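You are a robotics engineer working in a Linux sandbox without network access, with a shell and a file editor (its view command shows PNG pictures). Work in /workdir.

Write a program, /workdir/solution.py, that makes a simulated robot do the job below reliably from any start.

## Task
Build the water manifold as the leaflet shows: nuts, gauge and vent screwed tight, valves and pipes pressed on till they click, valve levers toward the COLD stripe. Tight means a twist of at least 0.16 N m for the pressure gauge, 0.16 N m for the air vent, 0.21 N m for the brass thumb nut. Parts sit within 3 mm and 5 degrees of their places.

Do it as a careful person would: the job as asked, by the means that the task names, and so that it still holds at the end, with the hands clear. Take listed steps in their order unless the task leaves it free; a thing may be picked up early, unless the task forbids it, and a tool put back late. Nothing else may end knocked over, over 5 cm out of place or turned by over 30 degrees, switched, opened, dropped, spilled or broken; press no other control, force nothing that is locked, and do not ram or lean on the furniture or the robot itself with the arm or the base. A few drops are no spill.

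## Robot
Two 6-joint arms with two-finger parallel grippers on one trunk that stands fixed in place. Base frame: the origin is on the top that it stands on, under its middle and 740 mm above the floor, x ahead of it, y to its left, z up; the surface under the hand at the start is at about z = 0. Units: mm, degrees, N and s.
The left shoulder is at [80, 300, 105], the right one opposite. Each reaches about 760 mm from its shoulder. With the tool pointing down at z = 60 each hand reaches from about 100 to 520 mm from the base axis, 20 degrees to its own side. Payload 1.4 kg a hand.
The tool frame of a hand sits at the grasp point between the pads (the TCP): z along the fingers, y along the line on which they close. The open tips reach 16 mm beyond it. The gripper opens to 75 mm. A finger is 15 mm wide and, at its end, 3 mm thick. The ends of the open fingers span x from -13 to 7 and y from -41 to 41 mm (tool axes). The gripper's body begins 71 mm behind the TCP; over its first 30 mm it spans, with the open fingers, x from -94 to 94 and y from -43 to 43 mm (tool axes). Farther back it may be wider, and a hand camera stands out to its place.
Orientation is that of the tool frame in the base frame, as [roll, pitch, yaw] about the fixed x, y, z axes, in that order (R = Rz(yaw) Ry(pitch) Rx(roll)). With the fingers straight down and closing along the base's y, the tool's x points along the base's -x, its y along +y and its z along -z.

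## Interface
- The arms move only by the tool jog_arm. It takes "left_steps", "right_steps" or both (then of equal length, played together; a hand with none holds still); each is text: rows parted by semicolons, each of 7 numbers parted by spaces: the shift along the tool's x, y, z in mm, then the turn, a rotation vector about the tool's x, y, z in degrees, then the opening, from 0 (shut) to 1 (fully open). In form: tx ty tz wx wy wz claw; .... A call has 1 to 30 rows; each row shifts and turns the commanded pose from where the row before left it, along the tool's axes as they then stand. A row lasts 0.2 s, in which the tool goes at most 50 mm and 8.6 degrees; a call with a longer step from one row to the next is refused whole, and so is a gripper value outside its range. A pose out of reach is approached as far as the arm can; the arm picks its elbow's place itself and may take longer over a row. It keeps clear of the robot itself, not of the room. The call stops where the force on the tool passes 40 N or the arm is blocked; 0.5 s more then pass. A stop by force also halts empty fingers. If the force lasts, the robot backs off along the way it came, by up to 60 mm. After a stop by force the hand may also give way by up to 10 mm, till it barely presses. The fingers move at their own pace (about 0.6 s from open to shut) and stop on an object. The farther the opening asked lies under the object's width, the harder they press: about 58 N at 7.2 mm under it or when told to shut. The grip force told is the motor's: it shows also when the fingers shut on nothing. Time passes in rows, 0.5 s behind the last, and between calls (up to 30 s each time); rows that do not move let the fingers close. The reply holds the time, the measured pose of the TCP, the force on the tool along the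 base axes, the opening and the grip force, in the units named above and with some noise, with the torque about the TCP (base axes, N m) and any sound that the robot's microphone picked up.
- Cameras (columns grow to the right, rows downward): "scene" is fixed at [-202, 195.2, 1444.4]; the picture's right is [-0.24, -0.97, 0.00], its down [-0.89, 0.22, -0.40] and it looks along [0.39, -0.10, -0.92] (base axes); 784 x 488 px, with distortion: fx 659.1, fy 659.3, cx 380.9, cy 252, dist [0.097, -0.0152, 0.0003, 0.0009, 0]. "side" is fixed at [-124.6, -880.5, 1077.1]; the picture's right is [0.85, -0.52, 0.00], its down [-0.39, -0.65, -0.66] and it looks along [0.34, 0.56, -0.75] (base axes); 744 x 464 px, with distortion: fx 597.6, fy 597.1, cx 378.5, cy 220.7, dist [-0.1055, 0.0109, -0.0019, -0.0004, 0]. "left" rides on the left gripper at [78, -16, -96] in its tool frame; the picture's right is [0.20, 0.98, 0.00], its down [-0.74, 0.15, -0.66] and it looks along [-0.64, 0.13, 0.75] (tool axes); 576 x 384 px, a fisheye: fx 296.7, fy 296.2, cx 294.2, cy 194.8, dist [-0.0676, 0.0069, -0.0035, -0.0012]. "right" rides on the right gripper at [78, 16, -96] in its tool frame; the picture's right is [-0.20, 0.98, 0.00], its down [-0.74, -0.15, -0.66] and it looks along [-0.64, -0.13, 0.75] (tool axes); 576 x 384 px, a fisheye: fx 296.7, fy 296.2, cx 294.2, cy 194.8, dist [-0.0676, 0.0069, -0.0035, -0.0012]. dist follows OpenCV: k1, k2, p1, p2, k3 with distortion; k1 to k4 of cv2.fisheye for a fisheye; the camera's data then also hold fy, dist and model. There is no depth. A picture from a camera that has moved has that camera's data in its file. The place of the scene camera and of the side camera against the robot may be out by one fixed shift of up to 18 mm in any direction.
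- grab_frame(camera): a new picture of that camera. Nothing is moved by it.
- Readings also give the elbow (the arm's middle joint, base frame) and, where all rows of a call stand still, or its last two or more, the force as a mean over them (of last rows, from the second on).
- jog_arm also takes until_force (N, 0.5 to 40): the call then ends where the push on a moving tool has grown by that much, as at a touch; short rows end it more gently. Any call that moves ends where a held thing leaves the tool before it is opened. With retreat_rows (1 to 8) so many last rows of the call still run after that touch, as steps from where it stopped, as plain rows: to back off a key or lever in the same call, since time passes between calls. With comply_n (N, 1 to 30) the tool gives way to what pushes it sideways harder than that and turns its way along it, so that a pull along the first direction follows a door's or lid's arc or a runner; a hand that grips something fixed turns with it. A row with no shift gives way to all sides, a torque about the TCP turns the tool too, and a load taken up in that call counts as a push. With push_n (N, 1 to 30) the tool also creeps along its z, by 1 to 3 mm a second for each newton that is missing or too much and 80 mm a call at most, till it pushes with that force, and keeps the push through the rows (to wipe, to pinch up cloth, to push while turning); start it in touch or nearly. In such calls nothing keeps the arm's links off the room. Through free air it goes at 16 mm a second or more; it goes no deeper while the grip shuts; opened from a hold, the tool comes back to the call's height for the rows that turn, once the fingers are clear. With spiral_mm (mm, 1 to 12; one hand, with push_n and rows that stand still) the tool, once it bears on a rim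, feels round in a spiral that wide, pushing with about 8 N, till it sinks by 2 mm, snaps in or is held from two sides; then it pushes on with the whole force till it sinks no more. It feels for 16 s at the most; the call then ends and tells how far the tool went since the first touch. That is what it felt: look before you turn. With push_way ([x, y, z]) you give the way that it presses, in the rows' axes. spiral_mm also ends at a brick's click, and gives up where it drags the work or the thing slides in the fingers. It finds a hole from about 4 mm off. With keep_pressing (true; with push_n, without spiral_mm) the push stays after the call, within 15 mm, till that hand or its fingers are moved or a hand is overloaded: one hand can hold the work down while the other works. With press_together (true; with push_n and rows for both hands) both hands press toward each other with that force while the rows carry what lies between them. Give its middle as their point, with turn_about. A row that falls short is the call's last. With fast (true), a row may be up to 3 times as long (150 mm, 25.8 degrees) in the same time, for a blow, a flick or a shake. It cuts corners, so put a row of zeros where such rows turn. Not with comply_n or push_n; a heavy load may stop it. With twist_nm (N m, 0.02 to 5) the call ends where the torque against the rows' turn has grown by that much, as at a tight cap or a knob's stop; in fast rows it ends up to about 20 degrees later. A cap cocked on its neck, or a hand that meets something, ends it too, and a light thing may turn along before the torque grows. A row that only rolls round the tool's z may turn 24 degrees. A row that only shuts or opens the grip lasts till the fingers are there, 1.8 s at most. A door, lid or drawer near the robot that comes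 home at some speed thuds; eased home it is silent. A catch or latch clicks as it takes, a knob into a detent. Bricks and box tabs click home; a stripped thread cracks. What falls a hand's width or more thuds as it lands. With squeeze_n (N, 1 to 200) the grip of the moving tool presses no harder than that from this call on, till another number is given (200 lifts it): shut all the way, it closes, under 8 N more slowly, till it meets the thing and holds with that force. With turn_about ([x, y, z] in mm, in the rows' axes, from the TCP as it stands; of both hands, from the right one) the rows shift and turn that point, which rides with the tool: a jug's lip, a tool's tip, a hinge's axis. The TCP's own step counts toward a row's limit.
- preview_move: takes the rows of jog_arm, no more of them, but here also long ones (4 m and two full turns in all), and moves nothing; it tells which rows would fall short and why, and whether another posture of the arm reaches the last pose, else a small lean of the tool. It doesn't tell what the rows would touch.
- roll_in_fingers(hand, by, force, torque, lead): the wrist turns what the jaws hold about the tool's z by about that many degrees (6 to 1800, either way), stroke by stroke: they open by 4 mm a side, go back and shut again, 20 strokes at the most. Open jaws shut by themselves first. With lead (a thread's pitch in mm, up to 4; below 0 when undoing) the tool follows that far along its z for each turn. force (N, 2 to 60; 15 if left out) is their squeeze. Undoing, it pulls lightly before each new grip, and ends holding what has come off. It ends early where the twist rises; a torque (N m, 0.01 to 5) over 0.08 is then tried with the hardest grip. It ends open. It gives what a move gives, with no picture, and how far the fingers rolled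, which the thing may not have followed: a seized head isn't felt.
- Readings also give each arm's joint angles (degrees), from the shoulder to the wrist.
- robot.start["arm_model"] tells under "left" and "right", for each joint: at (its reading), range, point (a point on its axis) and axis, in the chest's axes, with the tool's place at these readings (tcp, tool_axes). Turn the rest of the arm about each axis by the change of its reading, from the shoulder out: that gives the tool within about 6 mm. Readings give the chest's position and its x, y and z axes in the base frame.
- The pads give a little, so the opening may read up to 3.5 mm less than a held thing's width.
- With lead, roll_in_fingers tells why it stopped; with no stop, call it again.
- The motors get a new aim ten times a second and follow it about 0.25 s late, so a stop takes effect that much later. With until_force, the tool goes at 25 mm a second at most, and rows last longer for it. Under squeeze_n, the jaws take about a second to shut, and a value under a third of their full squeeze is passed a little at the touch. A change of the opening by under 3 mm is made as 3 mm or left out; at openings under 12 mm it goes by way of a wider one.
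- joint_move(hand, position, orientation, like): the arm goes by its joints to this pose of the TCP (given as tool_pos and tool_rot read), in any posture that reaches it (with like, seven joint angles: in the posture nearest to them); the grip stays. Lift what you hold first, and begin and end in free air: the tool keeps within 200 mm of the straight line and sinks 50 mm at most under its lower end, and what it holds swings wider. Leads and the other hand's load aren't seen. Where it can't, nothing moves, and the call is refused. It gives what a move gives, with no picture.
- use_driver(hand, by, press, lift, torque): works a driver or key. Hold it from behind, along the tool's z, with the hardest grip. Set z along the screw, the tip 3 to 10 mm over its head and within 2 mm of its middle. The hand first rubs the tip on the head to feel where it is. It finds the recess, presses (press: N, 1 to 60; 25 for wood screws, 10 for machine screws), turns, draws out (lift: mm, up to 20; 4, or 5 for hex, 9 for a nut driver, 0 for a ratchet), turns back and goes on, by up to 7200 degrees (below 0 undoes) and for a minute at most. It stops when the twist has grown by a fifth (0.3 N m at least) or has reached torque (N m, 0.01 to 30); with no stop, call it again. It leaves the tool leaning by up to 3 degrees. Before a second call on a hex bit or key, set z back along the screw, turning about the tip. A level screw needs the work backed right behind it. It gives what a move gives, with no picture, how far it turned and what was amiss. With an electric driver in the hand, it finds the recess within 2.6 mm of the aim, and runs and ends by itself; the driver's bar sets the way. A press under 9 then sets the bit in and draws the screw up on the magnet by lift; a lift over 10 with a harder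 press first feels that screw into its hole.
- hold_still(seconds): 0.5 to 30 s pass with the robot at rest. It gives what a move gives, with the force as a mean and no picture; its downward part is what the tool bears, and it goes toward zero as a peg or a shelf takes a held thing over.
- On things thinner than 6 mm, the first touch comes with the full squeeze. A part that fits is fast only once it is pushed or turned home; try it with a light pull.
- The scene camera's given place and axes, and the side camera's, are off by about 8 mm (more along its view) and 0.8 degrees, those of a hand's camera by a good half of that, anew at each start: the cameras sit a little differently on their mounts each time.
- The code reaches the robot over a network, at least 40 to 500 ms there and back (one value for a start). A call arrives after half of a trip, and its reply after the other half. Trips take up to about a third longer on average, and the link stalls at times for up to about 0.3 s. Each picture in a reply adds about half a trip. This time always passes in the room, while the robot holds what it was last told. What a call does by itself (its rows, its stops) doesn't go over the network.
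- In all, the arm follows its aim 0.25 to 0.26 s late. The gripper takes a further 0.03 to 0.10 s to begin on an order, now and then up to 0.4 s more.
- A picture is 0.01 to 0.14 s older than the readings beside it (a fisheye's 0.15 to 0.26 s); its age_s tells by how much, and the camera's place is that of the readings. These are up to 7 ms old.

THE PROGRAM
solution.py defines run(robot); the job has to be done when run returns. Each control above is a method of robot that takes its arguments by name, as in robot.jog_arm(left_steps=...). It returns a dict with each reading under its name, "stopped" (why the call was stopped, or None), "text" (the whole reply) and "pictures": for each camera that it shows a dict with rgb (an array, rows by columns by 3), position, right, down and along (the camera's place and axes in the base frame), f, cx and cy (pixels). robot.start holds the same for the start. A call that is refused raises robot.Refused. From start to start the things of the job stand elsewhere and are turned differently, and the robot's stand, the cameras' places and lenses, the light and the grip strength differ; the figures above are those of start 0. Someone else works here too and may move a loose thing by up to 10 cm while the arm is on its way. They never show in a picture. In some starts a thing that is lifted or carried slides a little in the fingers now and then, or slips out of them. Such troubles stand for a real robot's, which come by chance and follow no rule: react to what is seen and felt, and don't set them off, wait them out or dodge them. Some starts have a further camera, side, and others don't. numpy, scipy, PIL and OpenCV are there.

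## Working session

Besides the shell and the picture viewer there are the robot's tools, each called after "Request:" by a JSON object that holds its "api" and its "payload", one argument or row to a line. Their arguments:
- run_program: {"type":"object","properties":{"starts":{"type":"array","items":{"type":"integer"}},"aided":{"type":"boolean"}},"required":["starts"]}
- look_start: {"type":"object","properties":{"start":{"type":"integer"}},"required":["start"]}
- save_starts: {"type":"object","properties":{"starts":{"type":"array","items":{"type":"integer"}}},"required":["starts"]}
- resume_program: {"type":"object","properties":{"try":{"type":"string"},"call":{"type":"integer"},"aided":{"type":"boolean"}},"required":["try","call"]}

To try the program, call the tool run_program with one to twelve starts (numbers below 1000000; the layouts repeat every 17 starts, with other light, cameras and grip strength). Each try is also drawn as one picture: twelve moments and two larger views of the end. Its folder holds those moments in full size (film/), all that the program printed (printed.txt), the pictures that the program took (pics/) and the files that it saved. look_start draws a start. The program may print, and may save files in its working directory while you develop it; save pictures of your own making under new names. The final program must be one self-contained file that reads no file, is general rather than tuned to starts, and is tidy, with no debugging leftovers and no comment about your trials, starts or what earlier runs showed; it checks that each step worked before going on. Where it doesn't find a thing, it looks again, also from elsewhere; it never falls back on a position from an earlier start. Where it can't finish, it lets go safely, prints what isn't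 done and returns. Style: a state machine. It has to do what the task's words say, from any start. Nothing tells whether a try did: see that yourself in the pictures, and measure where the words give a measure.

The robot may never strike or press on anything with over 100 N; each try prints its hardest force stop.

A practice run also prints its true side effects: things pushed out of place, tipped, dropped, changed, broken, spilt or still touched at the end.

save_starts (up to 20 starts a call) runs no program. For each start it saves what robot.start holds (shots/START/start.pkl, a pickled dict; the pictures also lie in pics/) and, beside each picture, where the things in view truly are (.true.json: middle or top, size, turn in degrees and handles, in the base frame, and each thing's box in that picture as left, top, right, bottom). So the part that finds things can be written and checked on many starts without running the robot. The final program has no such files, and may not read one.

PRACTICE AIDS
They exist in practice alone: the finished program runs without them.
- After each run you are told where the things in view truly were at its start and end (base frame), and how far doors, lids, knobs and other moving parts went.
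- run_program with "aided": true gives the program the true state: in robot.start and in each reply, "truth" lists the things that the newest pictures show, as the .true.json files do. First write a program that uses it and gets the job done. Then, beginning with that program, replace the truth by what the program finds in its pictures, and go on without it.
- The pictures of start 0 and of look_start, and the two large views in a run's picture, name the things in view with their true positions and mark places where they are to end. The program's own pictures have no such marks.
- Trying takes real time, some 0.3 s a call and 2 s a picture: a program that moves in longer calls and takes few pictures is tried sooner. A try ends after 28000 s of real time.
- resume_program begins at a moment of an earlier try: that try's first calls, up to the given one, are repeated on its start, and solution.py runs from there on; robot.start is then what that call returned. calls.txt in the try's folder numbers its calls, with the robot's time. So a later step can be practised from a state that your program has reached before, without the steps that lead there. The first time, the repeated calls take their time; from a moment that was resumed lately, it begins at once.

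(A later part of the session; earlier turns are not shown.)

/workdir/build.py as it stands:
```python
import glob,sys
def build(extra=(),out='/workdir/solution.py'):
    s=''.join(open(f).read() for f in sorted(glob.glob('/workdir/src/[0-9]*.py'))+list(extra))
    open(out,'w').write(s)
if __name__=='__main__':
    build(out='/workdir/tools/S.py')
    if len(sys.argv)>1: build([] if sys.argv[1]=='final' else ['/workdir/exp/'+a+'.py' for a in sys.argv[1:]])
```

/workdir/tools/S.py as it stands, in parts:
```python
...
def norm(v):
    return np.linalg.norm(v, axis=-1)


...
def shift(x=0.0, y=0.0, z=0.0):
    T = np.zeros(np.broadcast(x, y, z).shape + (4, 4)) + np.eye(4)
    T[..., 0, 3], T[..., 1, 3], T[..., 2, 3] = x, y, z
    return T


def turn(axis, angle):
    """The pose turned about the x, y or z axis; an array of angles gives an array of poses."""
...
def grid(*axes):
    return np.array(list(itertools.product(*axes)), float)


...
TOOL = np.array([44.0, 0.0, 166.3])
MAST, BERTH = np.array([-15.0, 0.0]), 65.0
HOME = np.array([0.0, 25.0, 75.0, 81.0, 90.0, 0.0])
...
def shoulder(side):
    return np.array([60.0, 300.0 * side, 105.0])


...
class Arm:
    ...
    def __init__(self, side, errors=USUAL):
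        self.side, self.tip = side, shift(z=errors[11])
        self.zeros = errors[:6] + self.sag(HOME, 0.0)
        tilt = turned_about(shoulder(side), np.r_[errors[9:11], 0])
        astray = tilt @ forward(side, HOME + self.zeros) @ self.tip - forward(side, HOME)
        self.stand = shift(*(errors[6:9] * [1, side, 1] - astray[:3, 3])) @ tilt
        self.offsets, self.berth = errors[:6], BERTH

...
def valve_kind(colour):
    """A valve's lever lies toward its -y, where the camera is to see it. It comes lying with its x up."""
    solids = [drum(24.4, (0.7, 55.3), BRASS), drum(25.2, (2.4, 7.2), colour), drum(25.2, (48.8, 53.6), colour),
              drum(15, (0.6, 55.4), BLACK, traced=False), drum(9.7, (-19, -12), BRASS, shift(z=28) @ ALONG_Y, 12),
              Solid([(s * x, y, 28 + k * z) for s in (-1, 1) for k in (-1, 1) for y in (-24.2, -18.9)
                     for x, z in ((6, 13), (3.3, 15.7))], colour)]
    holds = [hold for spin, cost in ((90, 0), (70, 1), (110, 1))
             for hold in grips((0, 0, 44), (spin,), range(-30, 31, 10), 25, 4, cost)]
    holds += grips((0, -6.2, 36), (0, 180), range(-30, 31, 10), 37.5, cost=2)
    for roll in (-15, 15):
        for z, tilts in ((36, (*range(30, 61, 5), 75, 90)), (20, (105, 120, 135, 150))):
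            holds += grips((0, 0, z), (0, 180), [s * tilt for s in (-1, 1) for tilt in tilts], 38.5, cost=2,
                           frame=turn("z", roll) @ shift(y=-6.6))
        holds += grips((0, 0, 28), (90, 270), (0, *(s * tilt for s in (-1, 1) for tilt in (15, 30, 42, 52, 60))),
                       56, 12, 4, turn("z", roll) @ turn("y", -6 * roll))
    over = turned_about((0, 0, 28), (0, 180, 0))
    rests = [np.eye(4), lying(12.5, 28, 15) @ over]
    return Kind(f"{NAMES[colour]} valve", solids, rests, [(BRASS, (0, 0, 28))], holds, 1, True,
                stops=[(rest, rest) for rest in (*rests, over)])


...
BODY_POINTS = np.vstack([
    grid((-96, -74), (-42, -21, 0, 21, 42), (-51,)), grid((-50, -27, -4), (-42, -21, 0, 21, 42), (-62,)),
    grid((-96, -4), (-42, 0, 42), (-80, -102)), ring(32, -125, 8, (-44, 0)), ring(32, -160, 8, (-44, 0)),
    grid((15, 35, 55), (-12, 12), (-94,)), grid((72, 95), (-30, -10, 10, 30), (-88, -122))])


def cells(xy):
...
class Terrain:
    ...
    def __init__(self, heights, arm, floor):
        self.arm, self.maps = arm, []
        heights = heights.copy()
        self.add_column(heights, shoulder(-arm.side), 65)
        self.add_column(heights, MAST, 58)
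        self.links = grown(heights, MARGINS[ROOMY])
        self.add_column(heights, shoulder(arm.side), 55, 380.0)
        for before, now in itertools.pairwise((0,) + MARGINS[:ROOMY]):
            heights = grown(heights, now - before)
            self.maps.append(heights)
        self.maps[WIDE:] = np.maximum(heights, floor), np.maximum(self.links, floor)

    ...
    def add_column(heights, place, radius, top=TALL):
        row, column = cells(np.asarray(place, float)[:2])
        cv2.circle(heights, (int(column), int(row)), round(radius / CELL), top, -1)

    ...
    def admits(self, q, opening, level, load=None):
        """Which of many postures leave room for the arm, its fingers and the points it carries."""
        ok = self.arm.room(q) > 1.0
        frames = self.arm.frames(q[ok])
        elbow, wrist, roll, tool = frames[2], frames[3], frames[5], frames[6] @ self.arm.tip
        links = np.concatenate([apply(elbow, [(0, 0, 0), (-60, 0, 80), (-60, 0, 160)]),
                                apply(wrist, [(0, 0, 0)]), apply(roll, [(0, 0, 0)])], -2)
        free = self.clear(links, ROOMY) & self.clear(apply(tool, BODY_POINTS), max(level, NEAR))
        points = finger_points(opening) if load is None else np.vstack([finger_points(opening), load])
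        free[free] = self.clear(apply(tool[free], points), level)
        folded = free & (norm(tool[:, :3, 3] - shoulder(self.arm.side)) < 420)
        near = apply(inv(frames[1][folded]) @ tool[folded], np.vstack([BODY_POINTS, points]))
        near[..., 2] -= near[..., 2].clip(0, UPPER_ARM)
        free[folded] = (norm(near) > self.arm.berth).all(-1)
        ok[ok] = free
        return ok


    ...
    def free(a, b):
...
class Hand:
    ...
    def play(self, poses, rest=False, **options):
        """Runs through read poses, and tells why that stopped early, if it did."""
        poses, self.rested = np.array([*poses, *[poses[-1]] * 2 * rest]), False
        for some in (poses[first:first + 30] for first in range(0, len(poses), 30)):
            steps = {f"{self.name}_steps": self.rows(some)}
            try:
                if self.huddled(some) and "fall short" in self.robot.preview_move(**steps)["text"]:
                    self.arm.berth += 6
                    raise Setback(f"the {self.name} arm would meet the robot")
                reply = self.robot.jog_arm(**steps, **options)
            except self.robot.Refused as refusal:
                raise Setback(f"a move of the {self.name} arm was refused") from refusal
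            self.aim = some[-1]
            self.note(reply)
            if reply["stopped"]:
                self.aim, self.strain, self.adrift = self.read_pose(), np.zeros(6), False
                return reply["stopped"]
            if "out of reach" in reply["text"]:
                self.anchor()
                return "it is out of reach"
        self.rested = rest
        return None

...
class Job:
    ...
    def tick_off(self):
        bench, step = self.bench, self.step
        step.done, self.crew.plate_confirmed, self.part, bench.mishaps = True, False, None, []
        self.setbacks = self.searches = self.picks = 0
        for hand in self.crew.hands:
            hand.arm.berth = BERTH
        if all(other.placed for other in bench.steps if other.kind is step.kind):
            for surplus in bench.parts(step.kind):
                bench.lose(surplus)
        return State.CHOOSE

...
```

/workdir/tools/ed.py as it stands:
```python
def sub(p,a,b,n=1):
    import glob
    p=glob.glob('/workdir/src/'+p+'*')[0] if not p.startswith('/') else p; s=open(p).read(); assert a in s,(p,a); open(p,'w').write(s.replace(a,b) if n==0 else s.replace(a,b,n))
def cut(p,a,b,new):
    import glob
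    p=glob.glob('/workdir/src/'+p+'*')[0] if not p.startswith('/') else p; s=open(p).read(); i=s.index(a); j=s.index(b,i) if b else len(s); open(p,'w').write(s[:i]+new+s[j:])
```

```bash
cd /workdir; cat src/08*; cat tools/world.py
```

```text
# --------------------------------------------------------------------- what is on the table

CHART_STEP = 4
CHART = np.dstack([map_places()[::CHART_STEP, ::CHART_STEP], np.zeros(np.array(MAP_SHAPE) // CHART_STEP)])
OWN_SPACE = (CHART[..., 0] < 440) & (np.abs(CHART[..., 1]) < 390)
SURE = 0.45
LOOK_NOISE = np.diag([0.8, 0.8, 0.8, 0.4, 0.4, 0.4]) ** 2


def merged(*estimates):
    """The pose and the information that several pairs of pose and information come to."""
    base = estimates[0][0]
    total = sum(information for _, information in estimates)
    pull = sum(information @ untwist(inv(base) @ T) for T, information in estimates)
    return base @ twist(np.linalg.solve(total + 1e-3 * np.eye(6), pull)), total


@dataclass(eq=False)
class Part:
    """A loose part, and what the looks since it last moved have told about its pose.

    Where the last look had it sunk into the table, it is the arm that is off by as much.
    """
    kind: Kind
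    pose: np.ndarray
    quality: float = 0.0
    hole: tuple = None
    failures: int = 0
    sunk: float = 0.0
    handled: bool = False
    information: np.ndarray = field(default_factory=lambda: np.zeros((6, 6)))

    @property
    def centre(self):
        return apply(self.pose, self.kind.middle)

    @property
    def body(self):
        return self.kind.solids, self.pose

    def move(self, pose, quality):
        self.pose, self.quality, self.sunk, self.information = pose, quality, 0.0, np.zeros((6, 6))

    def turn_by(self, symmetry):
        """Describes the same place of the part in another of its equal frames."""
        R = np.kron(np.eye(2), symmetry[:3, :3])
        R[:3, 3:] = np.radians(np.cross(symmetry[:3, 3], symmetry[:3, :3].T).T)
        self.pose, self.information = self.pose @ symmetry, R.T @ self.information @ R

    def turn_toward(self, pose, frames):
        self.turn_by(min(frames, key=lambda S: gap(self.pose @ S, pose)[1]))

    def update(self, sighting):
        kind, pose, told = self.kind, sighting.pose, sighting.fit.information
        estimates = [(pose, told @ np.linalg.inv(np.eye(6) + LOOK_NOISE @ told) + belief(pose, 30, 15))]
        distance, angle = gap(self.pose, pose)
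        if distance < 7 and angle < 14:
            estimates.append((self.pose, 0.3 * self.information))
        else:
            self.quality = 0.0
        pose, self.information = merged(*estimates)
        rest, level = kind.resting(pose)
        if level:
            pose = merged((pose, self.information), (rest, belief(rest, (1e3, 1e3, 1.5), (0.3, 0.3, 1e3))))[0]
        self.sunk = max(0.0, -apply(pose, kind.hull)[:, 2].min())
        self.pose, self.quality = shift(z=self.sunk) @ pose, max(self.quality, sighting.quality)

    def clashes_with(self, other):
        """Whether this part and another one, or a sighting, claim the same room."""
        if CLAMP in (self.kind, other.kind) and NUT in (self.kind, other.kind):
            return False
        mine = apply(self.pose, self.kind.middle + 0.6 * (self.kind.hull - self.kind.middle))
        theirs = apply(other.pose, other.kind.middle + 0.6 * (other.kind.hull - other.kind.middle))
        return norm(mine[:, None] - theirs).min() < 5


@dataclass(frozen=True)
class Joint:
    """How a part goes onto its seat. Heights are those of its foot above the seat.

    Out of line it first touches at the height entry; within the radius play it slips on. Led to the
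    height probe, it is felt to be on if it gets below the height caught. A part that is laid is
    pushed by its bias along the plate's x, so that clamps stay off the coloured bands of the bars.
    """
    way: str
    entry: float
    probe: float
    caught: float
    play: float
    torque: float = 0.0
    turns: float = 0.0
    bias: float = 0.0


@dataclass(eq=False)
class Step:
    """One part of the leaflet. It is placed once the part is on its seat, and done once it is fast."""
    panel: int
    kind: Kind
    seat: np.ndarray
    joint: Joint
    carrier: "Step" = None
    placed: bool = False
    fast: bool = False
    done: bool = False
    failures: int = 0
    fastenings: int = 0
    turned: float = 0.0

    @property
    def rise(self):
        """How high the part still stands above its seat, by the turns that it has had."""
        return 0.0 if self.fast else 1.3 * max(self.joint.turns - self.turned / 360, 0.0)

    def solids(self):
        return [solid.placed(self.seat) for solid in self.kind.solids]


def leaflet():
    rows, ends = ((RED, BAR_Y), (BLUE, -BAR_Y)), (-SADDLE_X, SADDLE_X)
    bars = {colour: Step(2, BARS[colour], shift(0, y, 13.7), Joint("lay", 27, 11, 19.5, 2.0, bias=0.6))
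            for colour, y in rows}
    clamps = [Step(3, CLAMP, shift(x, 0, 41.8), Joint("lay", 25, 11, 16.5, 1.3, bias=2.5 * np.sign(x))) for x in ends]
    nuts = [Step(4, NUT, shift(x, 0, 53.8), Joint("screw", 13, 4, 8.2, 1.3, 0.21, 5.6)) for x in ends]
    nipple = Joint("screw", 11.5, 1, 8.6, 1.8, 0.16, 3.4)
    fittings = [Step(5, kind, shift(NIPPLE_X, y, 48), nipple, bars[colour])
                for kind, (colour, y) in zip((VENT, GAUGE), rows)]
    valves = [Step(6 + (colour == BLUE), VALVES[colour], shift(x, y, 48), Joint("press", 19.5, 7, 13.5, 2.5),
                   bars[colour]) for colour, y in rows for x in STUB_XS]
    pipes = [Step(8, PIPES[valve.kind.solids[1].colour], shift(z=35) @ valve.seat, Joint("press", 21, 8, 13.5, 1.5),
                  valve) for valve in valves]
    return [*bars.values(), *clamps, *nuts, *fittings, *valves, *pipes]


class Chart:
    """Where the table has been seen to be bare, where it is blocked, and where a look may be worthwhile."""

    def __init__(self):
        self.seen, self.wood, self.ridges = np.zeros((3, *CHART.shape[:2]))
        self.stood_on = np.zeros(CHART.shape[:2], bool)
        self.interest = 1.0 * in_workspace(CHART)

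    def note(self, view, bodies, weight=1.0):
        uv = view.project(CHART)
        shows = view.inside(uv, 8) & (sample(view.mask(bodies + view.cover, 5).astype(np.uint8), uv) == 0)
        trust = weight * shows * (unit(view.eye - CHART)[..., 2] - 0.35).clip(0)
        mm = view.focal[0] / max(view.eye[2], 250)
        light = np.log(cv2.GaussianBlur(view.rgb[..., 1].astype(np.float32), (0, 0), 1.8 * mm) + 4)
        grooves = cv2.morphologyEx(light, cv2.MORPH_BLACKHAT, square(2 * round(7 * mm) + 1))
        self.seen += trust
        self.wood += trust * (view.colours(uv)[..., WOOD] > 0.5)
        self.ridges += trust * sample(cv2.GaussianBlur(np.minimum(grooves, 0.4), (0, 0), 5.5 * mm), uv)
        self.interest *= 1 - 0.9 * shows * sight_value(view.eye, CHART)

    def mark(self, bodies):
        """Notes that what hides the table here is no wall, and forgets what has been taken for the table."""
        fresh = (grown(height_map(bodies), 20)[::CHART_STEP, ::CHART_STEP] > 0) & ~self.stood_on
        self.seen[fresh] = self.wood[fresh] = self.ridges[fresh] = 0
        self.stood_on |= fresh

    def bare(self):
        known = self.stood_on | (self.seen > 0)
        return known & (self.wood >= 0.6 * self.seen) & (self.ridges <= 0.07 * self.seen)

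    def blocked(self):
        """The leaflet, the walls and any other wide stretch that is not seen to be table."""
        other = (~OWN_SPACE & ~self.stood_on & (self.wood <= 0.6 * self.seen)).astype(np.uint8)
        return cv2.morphologyEx(cv2.morphologyEx(other, cv2.MORPH_CLOSE, square(3)), cv2.MORPH_OPEN, square(7)) > 0

    def walls(self):
        """Heights of what blocks the table. They rise away from the robot, as a leaning leaflet does."""
        blocked = self.blocked()
        total = np.cumsum(blocked, 0)
        run = total - np.maximum.accumulate(np.where(blocked, 0, total), 0)
        heights = np.where(blocked, 40 + 1.7 * run * CHART_STEP * CELL, 0)
        return np.kron(heights, np.ones((CHART_STEP, CHART_STEP))).astype(np.float32)

    def wonder(self, place, radius):
        """Makes a look round a place worthwhile."""
        self.interest = np.maximum(self.interest, np.exp(-norm(CHART[..., :2] - place[:2]) / radius))


class Bench:
    """The plate with what has been built on it, the rack and the loose parts."""

    def __init__(self):
        self.plate, self.rack, self.loose, self.steps = None, None, [], leaflet()
        self.chart, self.dropped, self.mishaps = Chart(), set(), []

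    def assembly(self, without=()):
        """The solids of the plate and of all that is on it, in the plate's frame."""
        return PLATE.solids + [solid for step in self.steps if step.placed and step not in without
                               for solid in step.solids]

    def built(self, without=()):
        return [] if self.plate is None else [(self.assembly(without), self.plate)]

    def bodies(self, without=()):
        rack = [] if self.rack is None else [(RACK_WOOD, self.rack)]
        return self.built(without) + rack + [part.body for part in self.loose if part not in without]

    def heights(self, without=()):
        """The height map of all but some loose parts or a step."""
        return np.maximum(height_map(self.bodies(without)), self.chart.walls())

    def parts(self, kind):
        return [part for part in self.loose if part.kind is kind]

    def lacking(self, kind, quality=0.0):
        """How many more parts of a kind are needed than have been seen that well."""
        return (sum(step.kind is kind and not step.placed for step in self.steps)
                - sum(part.quality >= quality for part in self.parts(kind)))

    def lose(self, part):
        self.loose.remove(part)
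        self.chart.wonder(part.centre, 110)

    def drop(self, kind, place):
        self.dropped.add(kind)
        self.chart.wonder(place, 130)

    def on_plate(self, part):
        return (np.abs(apply(inv(self.plate), part.centre)[:2]) < (185, 95)).all()

    def absorb(self, view, reach):
        """Brings the known parts within reach of a view up to date, adds new ones, and returns both."""
        self.dropped = {kind for kind in self.dropped if self.lacking(kind, SURE) > 0}
        evidence = Evidence(view)
        if self.dropped or any(self.on_plate(part) and not part.hole for part in self.loose):
            evidence.explain(self.built())
        else:
            evidence.hide(view.mask(self.built(), 3))
        seen, doubted = self.find_rack(evidence, reach), {}
        for part in sorted((part for part in self.loose if not part.hole), key=lambda part: -part.kind.radius):
            if self.on_plate(part):
                evidence.show(view.mask([part.body], 2))
            sighting = Sighting(evidence, part.kind, Fit(part.pose, None))
            if sighting.visible > 0.3 and norm(part.centre - view.eye) < reach + part.kind.radius:
                sighting = examine(evidence, part.kind, part.pose, self.bodies([part]))
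                if not sighting.sure:
                    doubted[part] = sighting
                    continue
                part.update(sighting)
                seen.append(part)
            evidence.hide(view.mask([part.body], 3))
        others = self.built() + [part.body for part in seen]
        needed = [step.kind for step in self.steps if not step.placed]
        pipes = [kind for kind in PIPES.values() if kind in self.dropped or kind in (part.kind for part in doubted)]
        for kinds in (BARS.values(), SMALL_KINDS + pipes):
            for sighting in recognise(evidence, [kind for kind in kinds if kind in needed], others, reach):
                seen += self.admit(sighting, doubted)
        for part, sighting in doubted.items():
            if part in self.loose and part not in seen:
                if sighting.refuted:
                    self.lose(part)
                elif sighting.clear and sighting.quality > 0.6 * part.quality:
                    part.update(sighting)
                    seen.append(part)
        self.chart.mark(self.bodies([part for part in self.loose if part.quality < SURE and not part.hole]))
        self.chart.note(view, self.bodies())
        return [part for part in seen if part in self.loose]

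    def admit(self, sighting, doubted):
        """Takes in a newly recognised part, unless one that has been seen better is in its place."""
        rivals = [part for part in self.loose if part.clashes_with(sighting)]
        if any(part.quality > 1.2 * sighting.quality and not (part in doubted and doubted[part].refuted)
               for part in rivals):
            return []
        if any(step.placed and Part(step.kind, self.plate @ step.seat).clashes_with(sighting) for step in self.steps):
            return []
        part = next((part for part in rivals if part.kind is sighting.kind), Part(sighting.kind, sighting.pose))
        self.loose = [other for other in self.loose if other not in rivals] + [part]
        before = part.pose
        part.move(sighting.pose, 0.0)
        part.update(sighting)
        if part.handled:
            part.turn_toward(before, part.kind.likenesses)
        return [part]

    def find_top(self, part):
        """A clamp that is found on its edge has tipped off its nearest neighbour, with its top away from that."""
        ways = [other.centre - part.centre for other in self.loose if other is not part]
        if part.kind is CLAMP and not part.handled and abs(part.pose[2, 2]) < 0.5 and ways:
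            if part.pose[:3, 2] @ min(ways, key=norm) > 0:
                part.turn_by(CLAMP.over)

    def find_rack(self, evidence, reach):
        """Places the rack by the pipes that are still in it, and returns these if they are seen."""
        racked = [part for part in self.loose if part.hole]
        holes = RACK_HOLES if self.rack is None else tuple(sorted(part.hole for part in racked))
        if not holes:
            return []
        kind, view, sighting = rack_kind(holes), evidence.view, None
        others = self.built() + [part.body for part in self.loose if not part.hole]
        if self.rack is not None:
            sighting = Sighting(evidence, kind, Fit(self.rack, None))
            if sighting.visible > 0.4 and norm(self.rack[:3, 3] - view.eye) < reach + 80:
                prior = belief(self.rack, (15, 15, 2), (0.5, 0.5, 2))
                sighting = Sighting(evidence, kind, fit(view, kind.solids, self.rack, prior, others, (10, 6, 3, 2)))
            elif racked[0].quality > 0:
                evidence.hide(view.mask([part.body for part in racked], 4))
                return []
        if sighting is None or sighting.fit.count == 0 or sighting.share < 0.2:
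            if sighting is not None and sighting.fit.count and sighting.refuted and racked[0].quality > 0:
                self.chart.wonder(self.rack[:3, 3], 110)
                for part in racked:
                    part.quality = 0.0
            sighting = next((found for found in recognise(evidence, [kind], others, reach + 80)
                             if found.visible > 0.9), None)
        if sighting is None or not sighting.clear:
< truncated lines 314-358 >
...st=max(((min(pts[np.abs(pts[:,1]-y)<225,0].max(),600)*-1-abs(y-60)*.02,y) for y in range(-200,300,20)))
        x,y0,y1,yw=LEAF.get(n,(max(545,-best[0]+10),best[1]-212,best[1]+212,max(pts[:,1].max()+70,420))); s.yw=yw
        s.fixed+=[([Solid([(x+k*187+d,y,k*300) for k in (0,1) for y in (y0,y1) for d in (0,8+(1-k)*180)],7)],np.eye(4)),(RACK_WOOD,s.rack),(PLATE.solids,s.plate)]
        s.H={}
        for h,side in SIDE.items():
            T=shift(*s.r[h+'_tool_pos']); T[:3,:3]=Rotation.from_euler('xyz',s.r[h+'_tool_rot'],degrees=True).as_matrix(); p=s.start['pictures'][h]
            H=s.H[h]=type('H',(),{})(); H.side,H.aim,H.q,H.w,H.squeeze,H.slack,H.held,H.name=side,T,inverse(side,T),75.,58.,0.,None,h; H.qa=H.q
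            H.arm=Arm(side,Arm.USUAL+Arm.SPREAD*rng.normal(0,.9,12)); H.mount=inv(T)@given_pose(p); H.true_mount=H.mount@twist(rng.normal(0,1,6)*[2,2,2,.2,.2,.2]); H.cmd=75.
        s.rays={}; s.pics0={k:dict(v) for k,v in s.start['pictures'].items()}
        s.start=dict(s.start,pictures={k:s.grab_frame(k)['pictures'][k] for k in ('scene','left','right')})
    def bodies(s): return s.fixed+[(t.kind.solids,t.pose) for t in s.things]
    def tool(s,H,q=None): return H.arm.tool(H.q if q is None else q,H.slack)
    def grab_frame(s,camera):
        c0=time.process_time(); p=dict(s.pics0[camera]); H=s.H.get(camera); pose=s.tool(H)@H.true_mount if H else shift(5,-8,6)@given_pose(p)
        if camera not in s.rays:
            v=View(p,np.eye(4),np.array([.2,-.28,4.6])); uv=np.moveaxis(np.indices(p['rgb'].shape[:2])[::-1],0,-1); s.rays[camera]=v,v.rays(uv.astype(float)).astype(np.float32),v.inside(uv,-1)
        v,rays,ins=s.rays[camera]; eye=pose[:3,3]; d=rays@pose[:3,:3].T.astype(np.float32); depth=-eye[2]/np.minimum(d[...,2],-1e-4); P=eye+d*depth[...,None]
        im=RGB[np.where((P[...,0]>800)|(P[...,0]<-120)|(P[...,1]>s.yw)|(P[...,1]<s.yw-1600),8,0)]
        bodies=s.bodies()+[(STAND,np.eye(4))]
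        for G in s.H.values():
            bodies.append((gripper_solids(round(G.w)),s.tool(G))); bodies+=arm_bodies(G.side,G.q)[:2 if G is H else 6]
        for solids,T in bodies:
            seen=inv(pose)@T; o=inv(seen)[:3,3]
            for so in solids:
                X=apply(seen,np.vstack(so.pieces)); X=X[X[:,2]>.05*norm(X)]
                if not len(X): continue
                uv=v.pixel(X); (a,b),(c,e)=np.maximum(uv.min(0)-6,0).astype(int),np.maximum(uv.max(0)+7,0).astype(int); r=rays[b:e,a:c]
                if not r.size: continue
                slope=r@(so.planes[:,:3]@seen[:3,:3].T).T.astype(np.float32); slope[slope==0]=1e-9; t=-(so.planes[:,:3]@o+so.planes[:,3]).astype(np.float32)/slope; en=np.where(slope>0,-1e9,t); k=en.argmax(-1); en=en.max(-1)
                hit=(en<np.where(slope>0,t,1e9).min(-1))&(en>0)&(en<depth[b:e,a:c]); depth[b:e,a:c][hit]=en[hit]
                im[b:e,a:c][hit]=RGB[so.colour]*(.88+.12*(so.planes[:,:3]@T[2,:3])[k[hit]])[:,None]
        im=cv2.GaussianBlur(im*ins[...,None],(0,0),.8)+rng.standard_normal(im.shape,np.float32)*2; p['rgb']=im.clip(0,255).astype(np.uint8)
        if H: G=forward(H.side,H.q)@H.mount; p.update(position=G[:3,3],right=G[:3,0],down=G[:3,1],along=G[:3,2])
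        s.t+=.4; s.cpu+=time.process_time()-c0; return dict(pictures={camera:p})
    def seat_for(s,th,pose):
        for st in s.steps:
            if st.kind is th.kind and not any(o.step is st for o in s.things if o is not th):
                seat=s.plate@st.seat; rel=inv(seat)@pose@th.kind.likenesses; rel=rel[rel[:,2,2]>.97]
                if not len(rel): continue
                L={'b':128,'c':0}.get(th.kind.name.split()[-1][0],0); e=norm(apply(rel,[(L,0,0),(-L,0,0)])[...,:2]-[(L,0),(-L,0)]).max(1)+1e-4*np.abs(heading(rel[:,:3,0])); k=e.argmin()
                if L: e[k]=max(np.abs(apply(rel[k],[(L,0,0),(-L,0,0)])[:,1]).max(),abs(rel[k,0,3])*.7)
                if e[k]<12: return st,e[k],rel[k],th.kind.likenesses[k] if len(rel)==len(th.kind.likenesses) else None
        return None
    def move(s,H,qa):
        H.m=0; th=H.held; fr=FRICTION_LEAD*(1+rng.normal(0,.06,6)); q0=H.q; heard=[]
        J=jacobian(H.side,q0+H.arm.zeros,apply(H.grasp,th.kind.middle) if th else FINGERTIP)
        def at(f,m=0): a=qa+(J[:,2]*(f-(th.kind.weight if th else 0))+J[:,5]*m)/STIFFNESS; return np.clip(q0,a-fr,a+fr)
        def solve(g,lo,hi):
            for _ in range(14): mid=(lo+hi)/2; lo,hi=(mid,hi) if g(mid)<0 else (lo,mid)
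            return hi
        f=m=0.; floor=None; top=None; T0=s.tool(H)
        if th:
            if th.step is None:
                near=s.seat_for(th,T0@H.grasp)
                if near:
                    st,e,rel,_=near; nxt=s.seat_for(th,s.tool(H,at(0))@H.grasp)
                    if nxt and nxt[2][2,3]<st.joint.entry-2.5 and rel[2,3]>st.joint.entry-3 and min(e,nxt[1])<st.joint.play+.2:
                        th.step=st; th.turns=st.joint.turns+rng.uniform(-.3,.3); th.turned=0.; report('in',th.kind.name,round(e,1))
                        if th.kind in VALVES.values() and abs(heading(rel[:3,0]))>4: report('YAW',heading(rel[:3,0]))
                    elif rel[2,3]>st.joint.entry-6: floor=st.seat[2,3]+st.joint.entry-2.5
            feet=lambda q: apply(s.tool(H,q)@H.grasp,[(0,0,0),th.kind.middle*UP*2])[:,2].min()
            if th.step:
                floor=th.step.seat[2,3]+th.rise-2+6*(th.kind in VALVES.values() and th.pose[2,2]>0 and not th.snapped)
                if th.turned>100 or th.snapped: top=floor+3.5
                if th.step.joint.way=='screw':
                    ang=lambda q: th.turned+wrap(heading(T0[:3,1])-heading(s.tool(H,q)[:3,1])); tq=lambda q: max(ang(q)-th.turns*360,0)*.03
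                    if tq(at(0))>0 and ang(at(0))>th.turned-.01:
                        c=(s.plate@th.step.seat)[:3,3]; ah=np.subtract(*H.arm.solve(np.array([turned_about(c,-UP)@T0,T0]))); drive=lambda d: STIFFNESS*ah@(qa-q0-ah*d-np.sign(ah)*fr); cap=H.squeeze*H.w*.27e-3
                        res=lambda d: min(max(th.turned+d-th.turns*360,0)*.03,cap); d=solve(lambda d:res(d)-drive(d),0,30) if drive(0)>res(0) else 0
                        H.m=res(d) if drive(0)>res(0) else max(drive(0),0); th.torque=max(th.torque,H.m); th.turned=min(th.turned+d,th.turns*360+th.torque/.03); H.q=q0+ah*d; H.f=0; th.pose=s.tool(H)@H.grasp; return heard
                    else: th.turned=max(ang(at(0)),0)
            elif floor is None: floor=-1.5+(8 if th.hole else 0); feet=lambda q: apply(s.tool(H,q)@H.grasp,th.kind.hull)[:,2].min()
        elif H.w<5:
            tip=apply(T0,FINGERTIP); feet=lambda q: apply(s.tool(H,q),FINGERTIP)[2]
            th2=next((o for o in s.things if o.step and norm(o.pose[:2,3]-tip[:2])<9 and abs(tip[2]-o.pose[2,3]-o.kind.top)<12),None)
            if th2: floor=th2.pose[2,3]+th2.kind.top
        if floor is not None and feet(at(0,m))<floor: f=solve(lambda f:feet(at(f,m))-floor,0,120)
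        if top is not None and feet(at(0,m))>top: f=solve(lambda f:feet(at(f,m))-top,-120,0)
        o=th or (H.w<5 and floor is not None and th2)
        if o and o.step and o.step.joint.way=='press' and not o.snapped and f>o.snap and o.pose[2,2]>0: o.snapped=True; heard.append('snap'); o.pose=shift(z=-2)@o.pose
        q=at(f,m); H.slack=float(np.clip(H.slack-(q[0]-q0[0])/Arm.PLAY[0],-1,1)); H.q=q; H.f=f
        if th:
            th.pose=s.tool(H)@H.grasp
            if th.step and not th.snapped and th.turned<100 and feet(q)>th.step.seat[2,3]+th.step.joint.entry+1: th.step=None
            if th.hole and th.pose[2,3]>40: th.hole=None
        for k in np.linspace(0,1,int(travel_cost(q0,q)/12)+2)[1:]: s.collide(H,q0+(q-q0)*k)
        return heard
    def collide(s,H,q):
        T=s.tool(H,q); groups=[('fingers',apply(T,finger_points(round(H.w)))),('body',apply(T,BODY_POINTS))]
        if H.held and not H.held.step and not H.held.hole and not s.seat_for(H.held,T@H.grasp): groups.append(('load',apply(T@H.grasp,H.held.kind.hull)))
        for what,P in groups:
            if P[:,2].min()<-2.5-2*(what=='load'): s.once(what,'table',P[:,2].min())
            if P[:,1].max()>s.yw+30: s.once(what,'wall',0)
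            for name,solids,B,rad in [('fixed%d'%k,*b,400) for k,b in enumerate(s.fixed)]+[(t.kind.name,t.kind.solids,t.pose,t.kind.radius*2) for t in s.things if t is not H.held]:
                if rad<400 and norm(P[0]-B[:3,3])>rad+200: continue
                X=apply(inv(B),P)
                for so in solids:
                    Y=X[norm(X-so.middle)<so.radius]
                    if len(Y):
                        d=-(Y@so.planes[:,:3].T+so.planes[:,3]).max(1).min()
                        if d>1.5: s.once(what,name,d)
    def once(s,a,b,d):
        if (a,b,int(s.t/15)) not in s.seen: s.seen.add((a,b,int(s.t/15))); report('HIT',a,b,round(d,1),S.caller()[:-2])
    def grip(s,H,cmd):
        T=s.tool(H)
        if H.held and cmd>H.w+1: s.drop(H)
        if not H.held and cmd<H.w:
            for th in s.things:
                X=apply(inv(T)@th.pose,th.kind.skin.points if th.kind.radius<100 else grid(np.arange(-100,100,4.),(-12.4,12.4),(3,9,15,21,27))); X=X[(X[:,2]<16)&(X[:,2]>-25)&(X[:,0]<8)&(X[:,0]>-8-.7*(14-X[:,2]))&(np.abs(X[:,1])<H.w/2+3)]
                if len(X)>3 and np.ptp(X[:,1])>max(cmd,6):
                    w=np.ptp(X[:,1]); mid=(X[:,1].max()+X[:,1].min())/2; H.held,H.w=th,w-1; H.grasp=shift(y=-mid)@inv(T)@th.pose
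                    if abs(mid)>3.5: report('off-centre grip',th.kind.name,round(mid,1))
                    return
        if not H.held: H.w=cmd
    def drop(s,H):
        th,H.held=H.held,None
        if th.step:
            seat=s.plate@th.step.seat; rel=inv(seat)@th.pose@th.kind.likenesses; rel=rel[rel[:,2,2].argsort()[::-1][:max(1,(rel[:,2,2]>.5).sum())]]; yaw=heading(rel[:,:3,0]); up=th.pose[2,2]>0; th.pose=seat@shift(z=th.rise)@turn('z',yaw[np.abs(yaw).argmin()]*(th.kind.radius<50))@(np.eye(4) if up else th.kind.over); return
        if th.hole: return
        low=apply(th.pose,th.kind.hull)[:,2].min(); T=th.pose
        if th.kind.round and abs(T[2,2])<.97: T=T@turn('z',heading(T[2,:2])+180)
        poses,rests=T@th.kind.likenesses,np.array(th.kind.rests[:th.kind.plain_rests]); le=angle_between(poses[:,None,2,:3],rests[:,2,:3])
        if th.kind is CLAMP: le[:,1]+=20
        i,j=np.unravel_index(le.argmin(),le.shape); c=apply(poses[i],th.kind.middle); T=turned_about(c,swing(poses[i,:3,:3]@rests[j,2,:3],UP))@T; th.pose=on_table(th.kind.solids,T)
        if low>6:
            report('FELL',th.kind.name,round(low)); 
            for _ in range(300):
                T=shift(*rng.normal(0,50+_/3,2))@th.pose; P=apply(T,th.kind.hull)
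                if grown(height_map([b for b in s.bodies() if b[1] is not th.pose]),5)[cells(P[:,:2])].max()<1: th.pose=T; break
    def selfhit(s,H,q):
        F=link_frames(H.side,q); X=apply(inv(F[1])@F[6],np.vstack([BODY_POINTS,finger_points(round(H.w))])); X[:,2]-=X[:,2].clip(0,264); return norm(X).min()<62
    def preview_move(s,**k):
        (key,text),=k.items(); H=s.H[key[:-6]]; T=H.aim; s.t+=.2; bad=False
        for x in np.array([r.split() for r in text.split(';')],float): T=T@twist(x[:6]); q=inverse(H.side,T); bad|=bool(margin(q)<-.3 or s.selfhit(H,q))
        return dict(text='would fall short' if bad else 'every row is in reach')
    def joint_move(s,hand,position,orientation,like):
        H=s.H[hand]; H.aim=shift(*position); H.aim[:3,:3]=Rotation.from_euler('xyz',orientation,degrees=True).as_matrix()
        return s.jog_arm(**{hand+'_steps':f'0 0 0 0 0 0 {H.cmd/75}'})
    def jog_arm(s,fast=False,squeeze_n=None,twist_nm=None,**k):
        c0=time.process_time(); s.t+=c0-s.cpu; heard=[]; stopped=None; far=False; s.calls+=1
        (key,text),=k.items(); H=s.H[key[:-6]]; rows=np.array([r.split() for r in text.split(';')],float); m=3 if fast else 1
        assert len(rows)<=30 and np.isfinite(rows).all()
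        if (norm(rows[:,:3])>50*m).any() or (norm(rows[:,3:6])>8.6*m).any() or rows[:,6].max()>1: report('REFUSED',norm(rows[:,:3]).max(),norm(rows[:,3:6]).max()); raise s.Refused('long step')
        if squeeze_n: H.squeeze=min(squeeze_n,58)
        for x in rows:
            if abs(x[6]*75-H.cmd)>.5: H.cmd=x[6]*75; s.grip(H,H.cmd); s.t+=.6*(not x[:6].any() or np.abs(x[:6]).max()<.01)
            H.aim=H.aim@twist(x[:6]); qa=inverse(H.side,H.aim)
            if margin(qa)<-.3: s.once('aim','unreachable',margin(qa)); qa=np.clip(np.where(np.isnan(qa),H.qa,qa),*LIMITS.T)
            if qa[3]>91-H.arm.offsets[3]-.1*qa[1]: s.once('J4','blocked',qa[3]-(91-H.arm.offsets[3]-.1*qa[1])); qa[3]=91-H.arm.offsets[3]-.1*qa[1]
            if s.selfhit(H,qa): s.once('self','body',0); far=True; H.aim=forward(H.side,H.qa); break
            for u in (.5,1): heard+=s.move(H,H.qa+(qa-H.qa)*u)
            H.qa=qa; s.t+=.2
            if twist_nm and H.m>twist_nm+.03: stopped='the twist'; H.aim,H.qa=forward(H.side,H.q),H.q; break
            if H.f>40: stopped='force'; H.aim,H.qa=forward(H.side,H.q),H.q; break
            if TROUBLE and H.held and not H.held.step and fast and rng.random()<.012:
                if rng.random()<.35: s.drop(H); H.w=0; stopped='the held thing left the tool'; H.aim,H.qa=forward(H.side,H.q),H.q; break
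                x=rng.normal(0,1,6)*[2,0,2,0,5,0]; H.grasp=twist(x)@H.grasp; report('SLID',x)
        if TROUBLE and fast and not H.held and rng.random()<.05:
            th=min((t for t in s.things if not t.step and not t.hole),key=lambda t:norm(t.pose[:2,3]-s.tool(H)[:2,3]),default=None)
            for _ in range(30 if th else 0):
                T=shift(*unit(rng.normal(0,1,2))*rng.uniform(50,100))@th.pose; P=apply(T,th.kind.hull)
                if in_workspace(P).all() and grown(height_map([b for b in s.bodies() if b[1] is not th.pose]+[(gripper_solids(75),s.tool(H))]*int(s.tool(H)[2,3]<70)),8)[cells(P[:,:2])].max()<1: th.pose=T; report('MOVED',th.kind.name); break
        T=forward(H.side,H.q); h=H.name; s.t+=.7
        s.r.update({h+'_tool_pos':T[:3,3].round(1).tolist(),h+'_tool_rot':Rotation.from_matrix(T[:3,:3]).as_euler('xyz',degrees=True).round(1).tolist(),h+'_grip_width':round(H.w,1),h+'_wrist_force':[0,0,H.f]})
        s.cpu=time.process_time(); return dict(s.r,stopped=stopped,time_s=s.t,text=(stopped or '')+'out of reach'*far+'\n'+('heard: snap' if heard else ''))
r=R(N%17); t=time.time()
if os.environ.get('FLIP'):
    for th in r.things[::2]:
        if th.kind in VALVES.values(): th.pose=th.pose@th.kind.over
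if os.environ.get('FROM'): exec(open('/workdir/tools/'+os.environ['FROM']).read())
else: S.run(r)
bad=[f'{t.kind.name}:{"loose" if not t.step else round(t.torque,2)}' for t in r.things if not t.step or t.step.joint.way=='press' and not t.snapped or t.torque<t.step.joint.torque or t.pose[2,2]<0]
txt=open('say.txt').read()
print(f'RESULT {N} robot {r.t:.0f}s calls {r.calls} real {time.time()-t:.0f}s bad {bad} setbacks {txt.count("##")} hits {txt.count("HIT")} stops {txt.count("stop at")} torques',[round(t.torque,2) for t in r.things if t.torque])
```

```bash
cd /workdir/tools; cat > /tmp/e.py <<'EOF'
import sys; sys.path.insert(0,'/workdir/tools')
from ed import *
sub('02',"MAST, BERTH = np.array([-15.0, 0.0]), 65.0","MAST = np.array([-15.0, 0.0])")
sub('02',"self.offsets, self.berth = errors[:6], BERTH","self.offsets, self.wariness = errors[:6], 0.0")
sub('05',"""    grid((15, 35, 55), (-12, 12), (-94,)), grid((72, 95), (-30, -10, 10, 30), (-88, -122))])
""","""    grid((15, 35, 55), (-12, 12), (-94,)), grid((72, 95), (-30, -10, 10, 30), (-88, -122))])
BODY_BERTHS, FINGER_BERTH = np.interp(BODY_POINTS[:, 0], (-70, -4, 15), (72, 65, 48)), 44.0
""")
sub('05',"self.add_column(heights, shoulder(arm.side), 55, 380.0)","self.add_column(heights, shoulder(arm.side), 55, 110.0)")
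sub('05',"""        free[folded] = (norm(near) > self.arm.berth).all(-1)
""","""        berths = np.r_[BODY_BERTHS, np.full(len(points), FINGER_BERTH)] + self.arm.wariness
        free[folded] = (norm(near) > berths).all(-1)
""")
sub('06',"self.arm.berth += 6","self.arm.wariness += 4")
sub('12',"hand.arm.berth = BERTH","hand.arm.wariness = 0.0")
sub('04',"""38.5, cost=2,
                           frame=turn("z", roll) @ shift(y=-6.6))""","""38.5, 8.5, 2,
                           turn("z", roll) @ shift(y=-6.6))""")
sub('/workdir/tools/world.py',"return norm(X).min()<62","return (norm(X)<np.r_[BODY_BERTHS,np.full(len(X)-len(BODY_BERTHS),44)]-3).any()")
EOF
python /tmp/e.py; cd ..; python build.py lab; cd tools; time LAYOUTS="0 1 2 3 4 5 6 7 8 9 10 11 12 13 14 15 16" FROM=t44.py python world.py 100
```

```text
0 ba1 ba1 cl1 cl6 nu2 nu25 ve44 ga1 va48 va49 va54 va45 va32 va48 pi10 pi7 pi5 pi9 pi5 pi4
1 ba0 ba1 cl1 cl57 nu0 nu25 [vent [485, -205] r436 NONE grip] ga2 va45 va27 va50 va46 va50 va54 pi14 pi10 pi8 pi10 pi8 pi5
2 ba1 ba1 cl0 cl3 nu1 nu14 [vent [511, -207] r460 NONE grip] ga1 va48 va28 va50 [blue valve [152, -291] r93 NONE grip] va45 va50 pi10 pi8 pi5 pi9 pi5 pi4
3 ba0 ba17 cl18 cl20 nu1 nu17 ve44 ga20 va27 [red valve [415, -813] r624 NONE grip] [red valve [560, -777] r691 NONE grip] va26 va26 va50 pi3 pi4 pi5 pi3 pi3 pi4
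4 ba1 ba7 cl1 cl3 nu1 nu6 ve36 ga2 va28 va29 va52 va27 va29 va46 pi14 pi11 pi9 pi13 pi9 pi6
5 ba1 ba1 cl0 cl6 nu0 nu22 [vent [513, -289] r453 NONE grip] ga20 va45 va46 va31 va27 va47 va28 pi18 pi14 pi14 pi13 pi10 pi10
6 ba1 ba0 cl1 cl3 nu1 nu31 [vent [478, -272] r419 NONE grip] ga4 va45 va27 va54 va27 va52 va27 pi14 pi10 pi9 pi13 pi9 pi6
7 ba3 ba6 cl21 cl4 nu3 nu23 ve49 ga3 va28 va48 [red valve [656, -555] r649 NONE grip] va29 va27 va52 pi5 pi3 pi3 pi5 pi3 pi3
8 ba0 ba16 cl1 cl91 nu11 nu1 ve45 ga6 va47 va47 va47 va46 va49 va53 pi3 pi3 pi4 pi3 pi3 pi4
9 ba0 ba5 cl2 cl84 nu1 nu1 ve48 ga23 va27 va46 va50 va51 va50 va29 pi3 pi5 pi7 pi5 pi6 pi10
10 ba17 ba13 cl84 cl22 nu1 nu1 ve44 ga50 va27 va46 va49 va28 va28 va46 pi6 pi10 pi6 pi10 pi7 pi5
11 ba1 ba1 cl0 cl12 nu1 nu25 ve47 ga28 va45 va44 va48 va44 va45 va27 pi14 pi18 pi13 pi10 pi10 pi9
12 ba1 ba1 cl0 cl5 nu0 nu22 ve45 ga3 va51 va46 va53 va64 va27 va49 pi10 pi9 pi6 pi9 pi5 pi5
13 ba1 ba1 cl1 cl18 nu1 nu23 ve50 ga1 va45 va46 va28 va27 va29 va50 pi5 pi5 pi4 pi4 pi3 pi3
14 ba5 ba2 cl1 cl4 nu1 nu38 ve46 ga4 va29 va28 va58 [blue valve [135, -361] r97 NONE grip] va47 va28 pi3 pi4 pi5 pi3 pi3 pi4
15 ba2 ba1 cl1 cl7 nu1 nu16 ve46 ga1 va47 va29 va54 va46 va46 va48 pi10 pi9 pi6 pi9 pi5 pi5
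16 ba1 ba16 cl0 cl4 nu0 nu22 ve48 ga11 va47 va46 va28 va44 va45 va50 pi9 pi6 pi5 pi6 pi5 pi3
real	3m0.895s
user	2m58.035s
sys	0m0.581s
```

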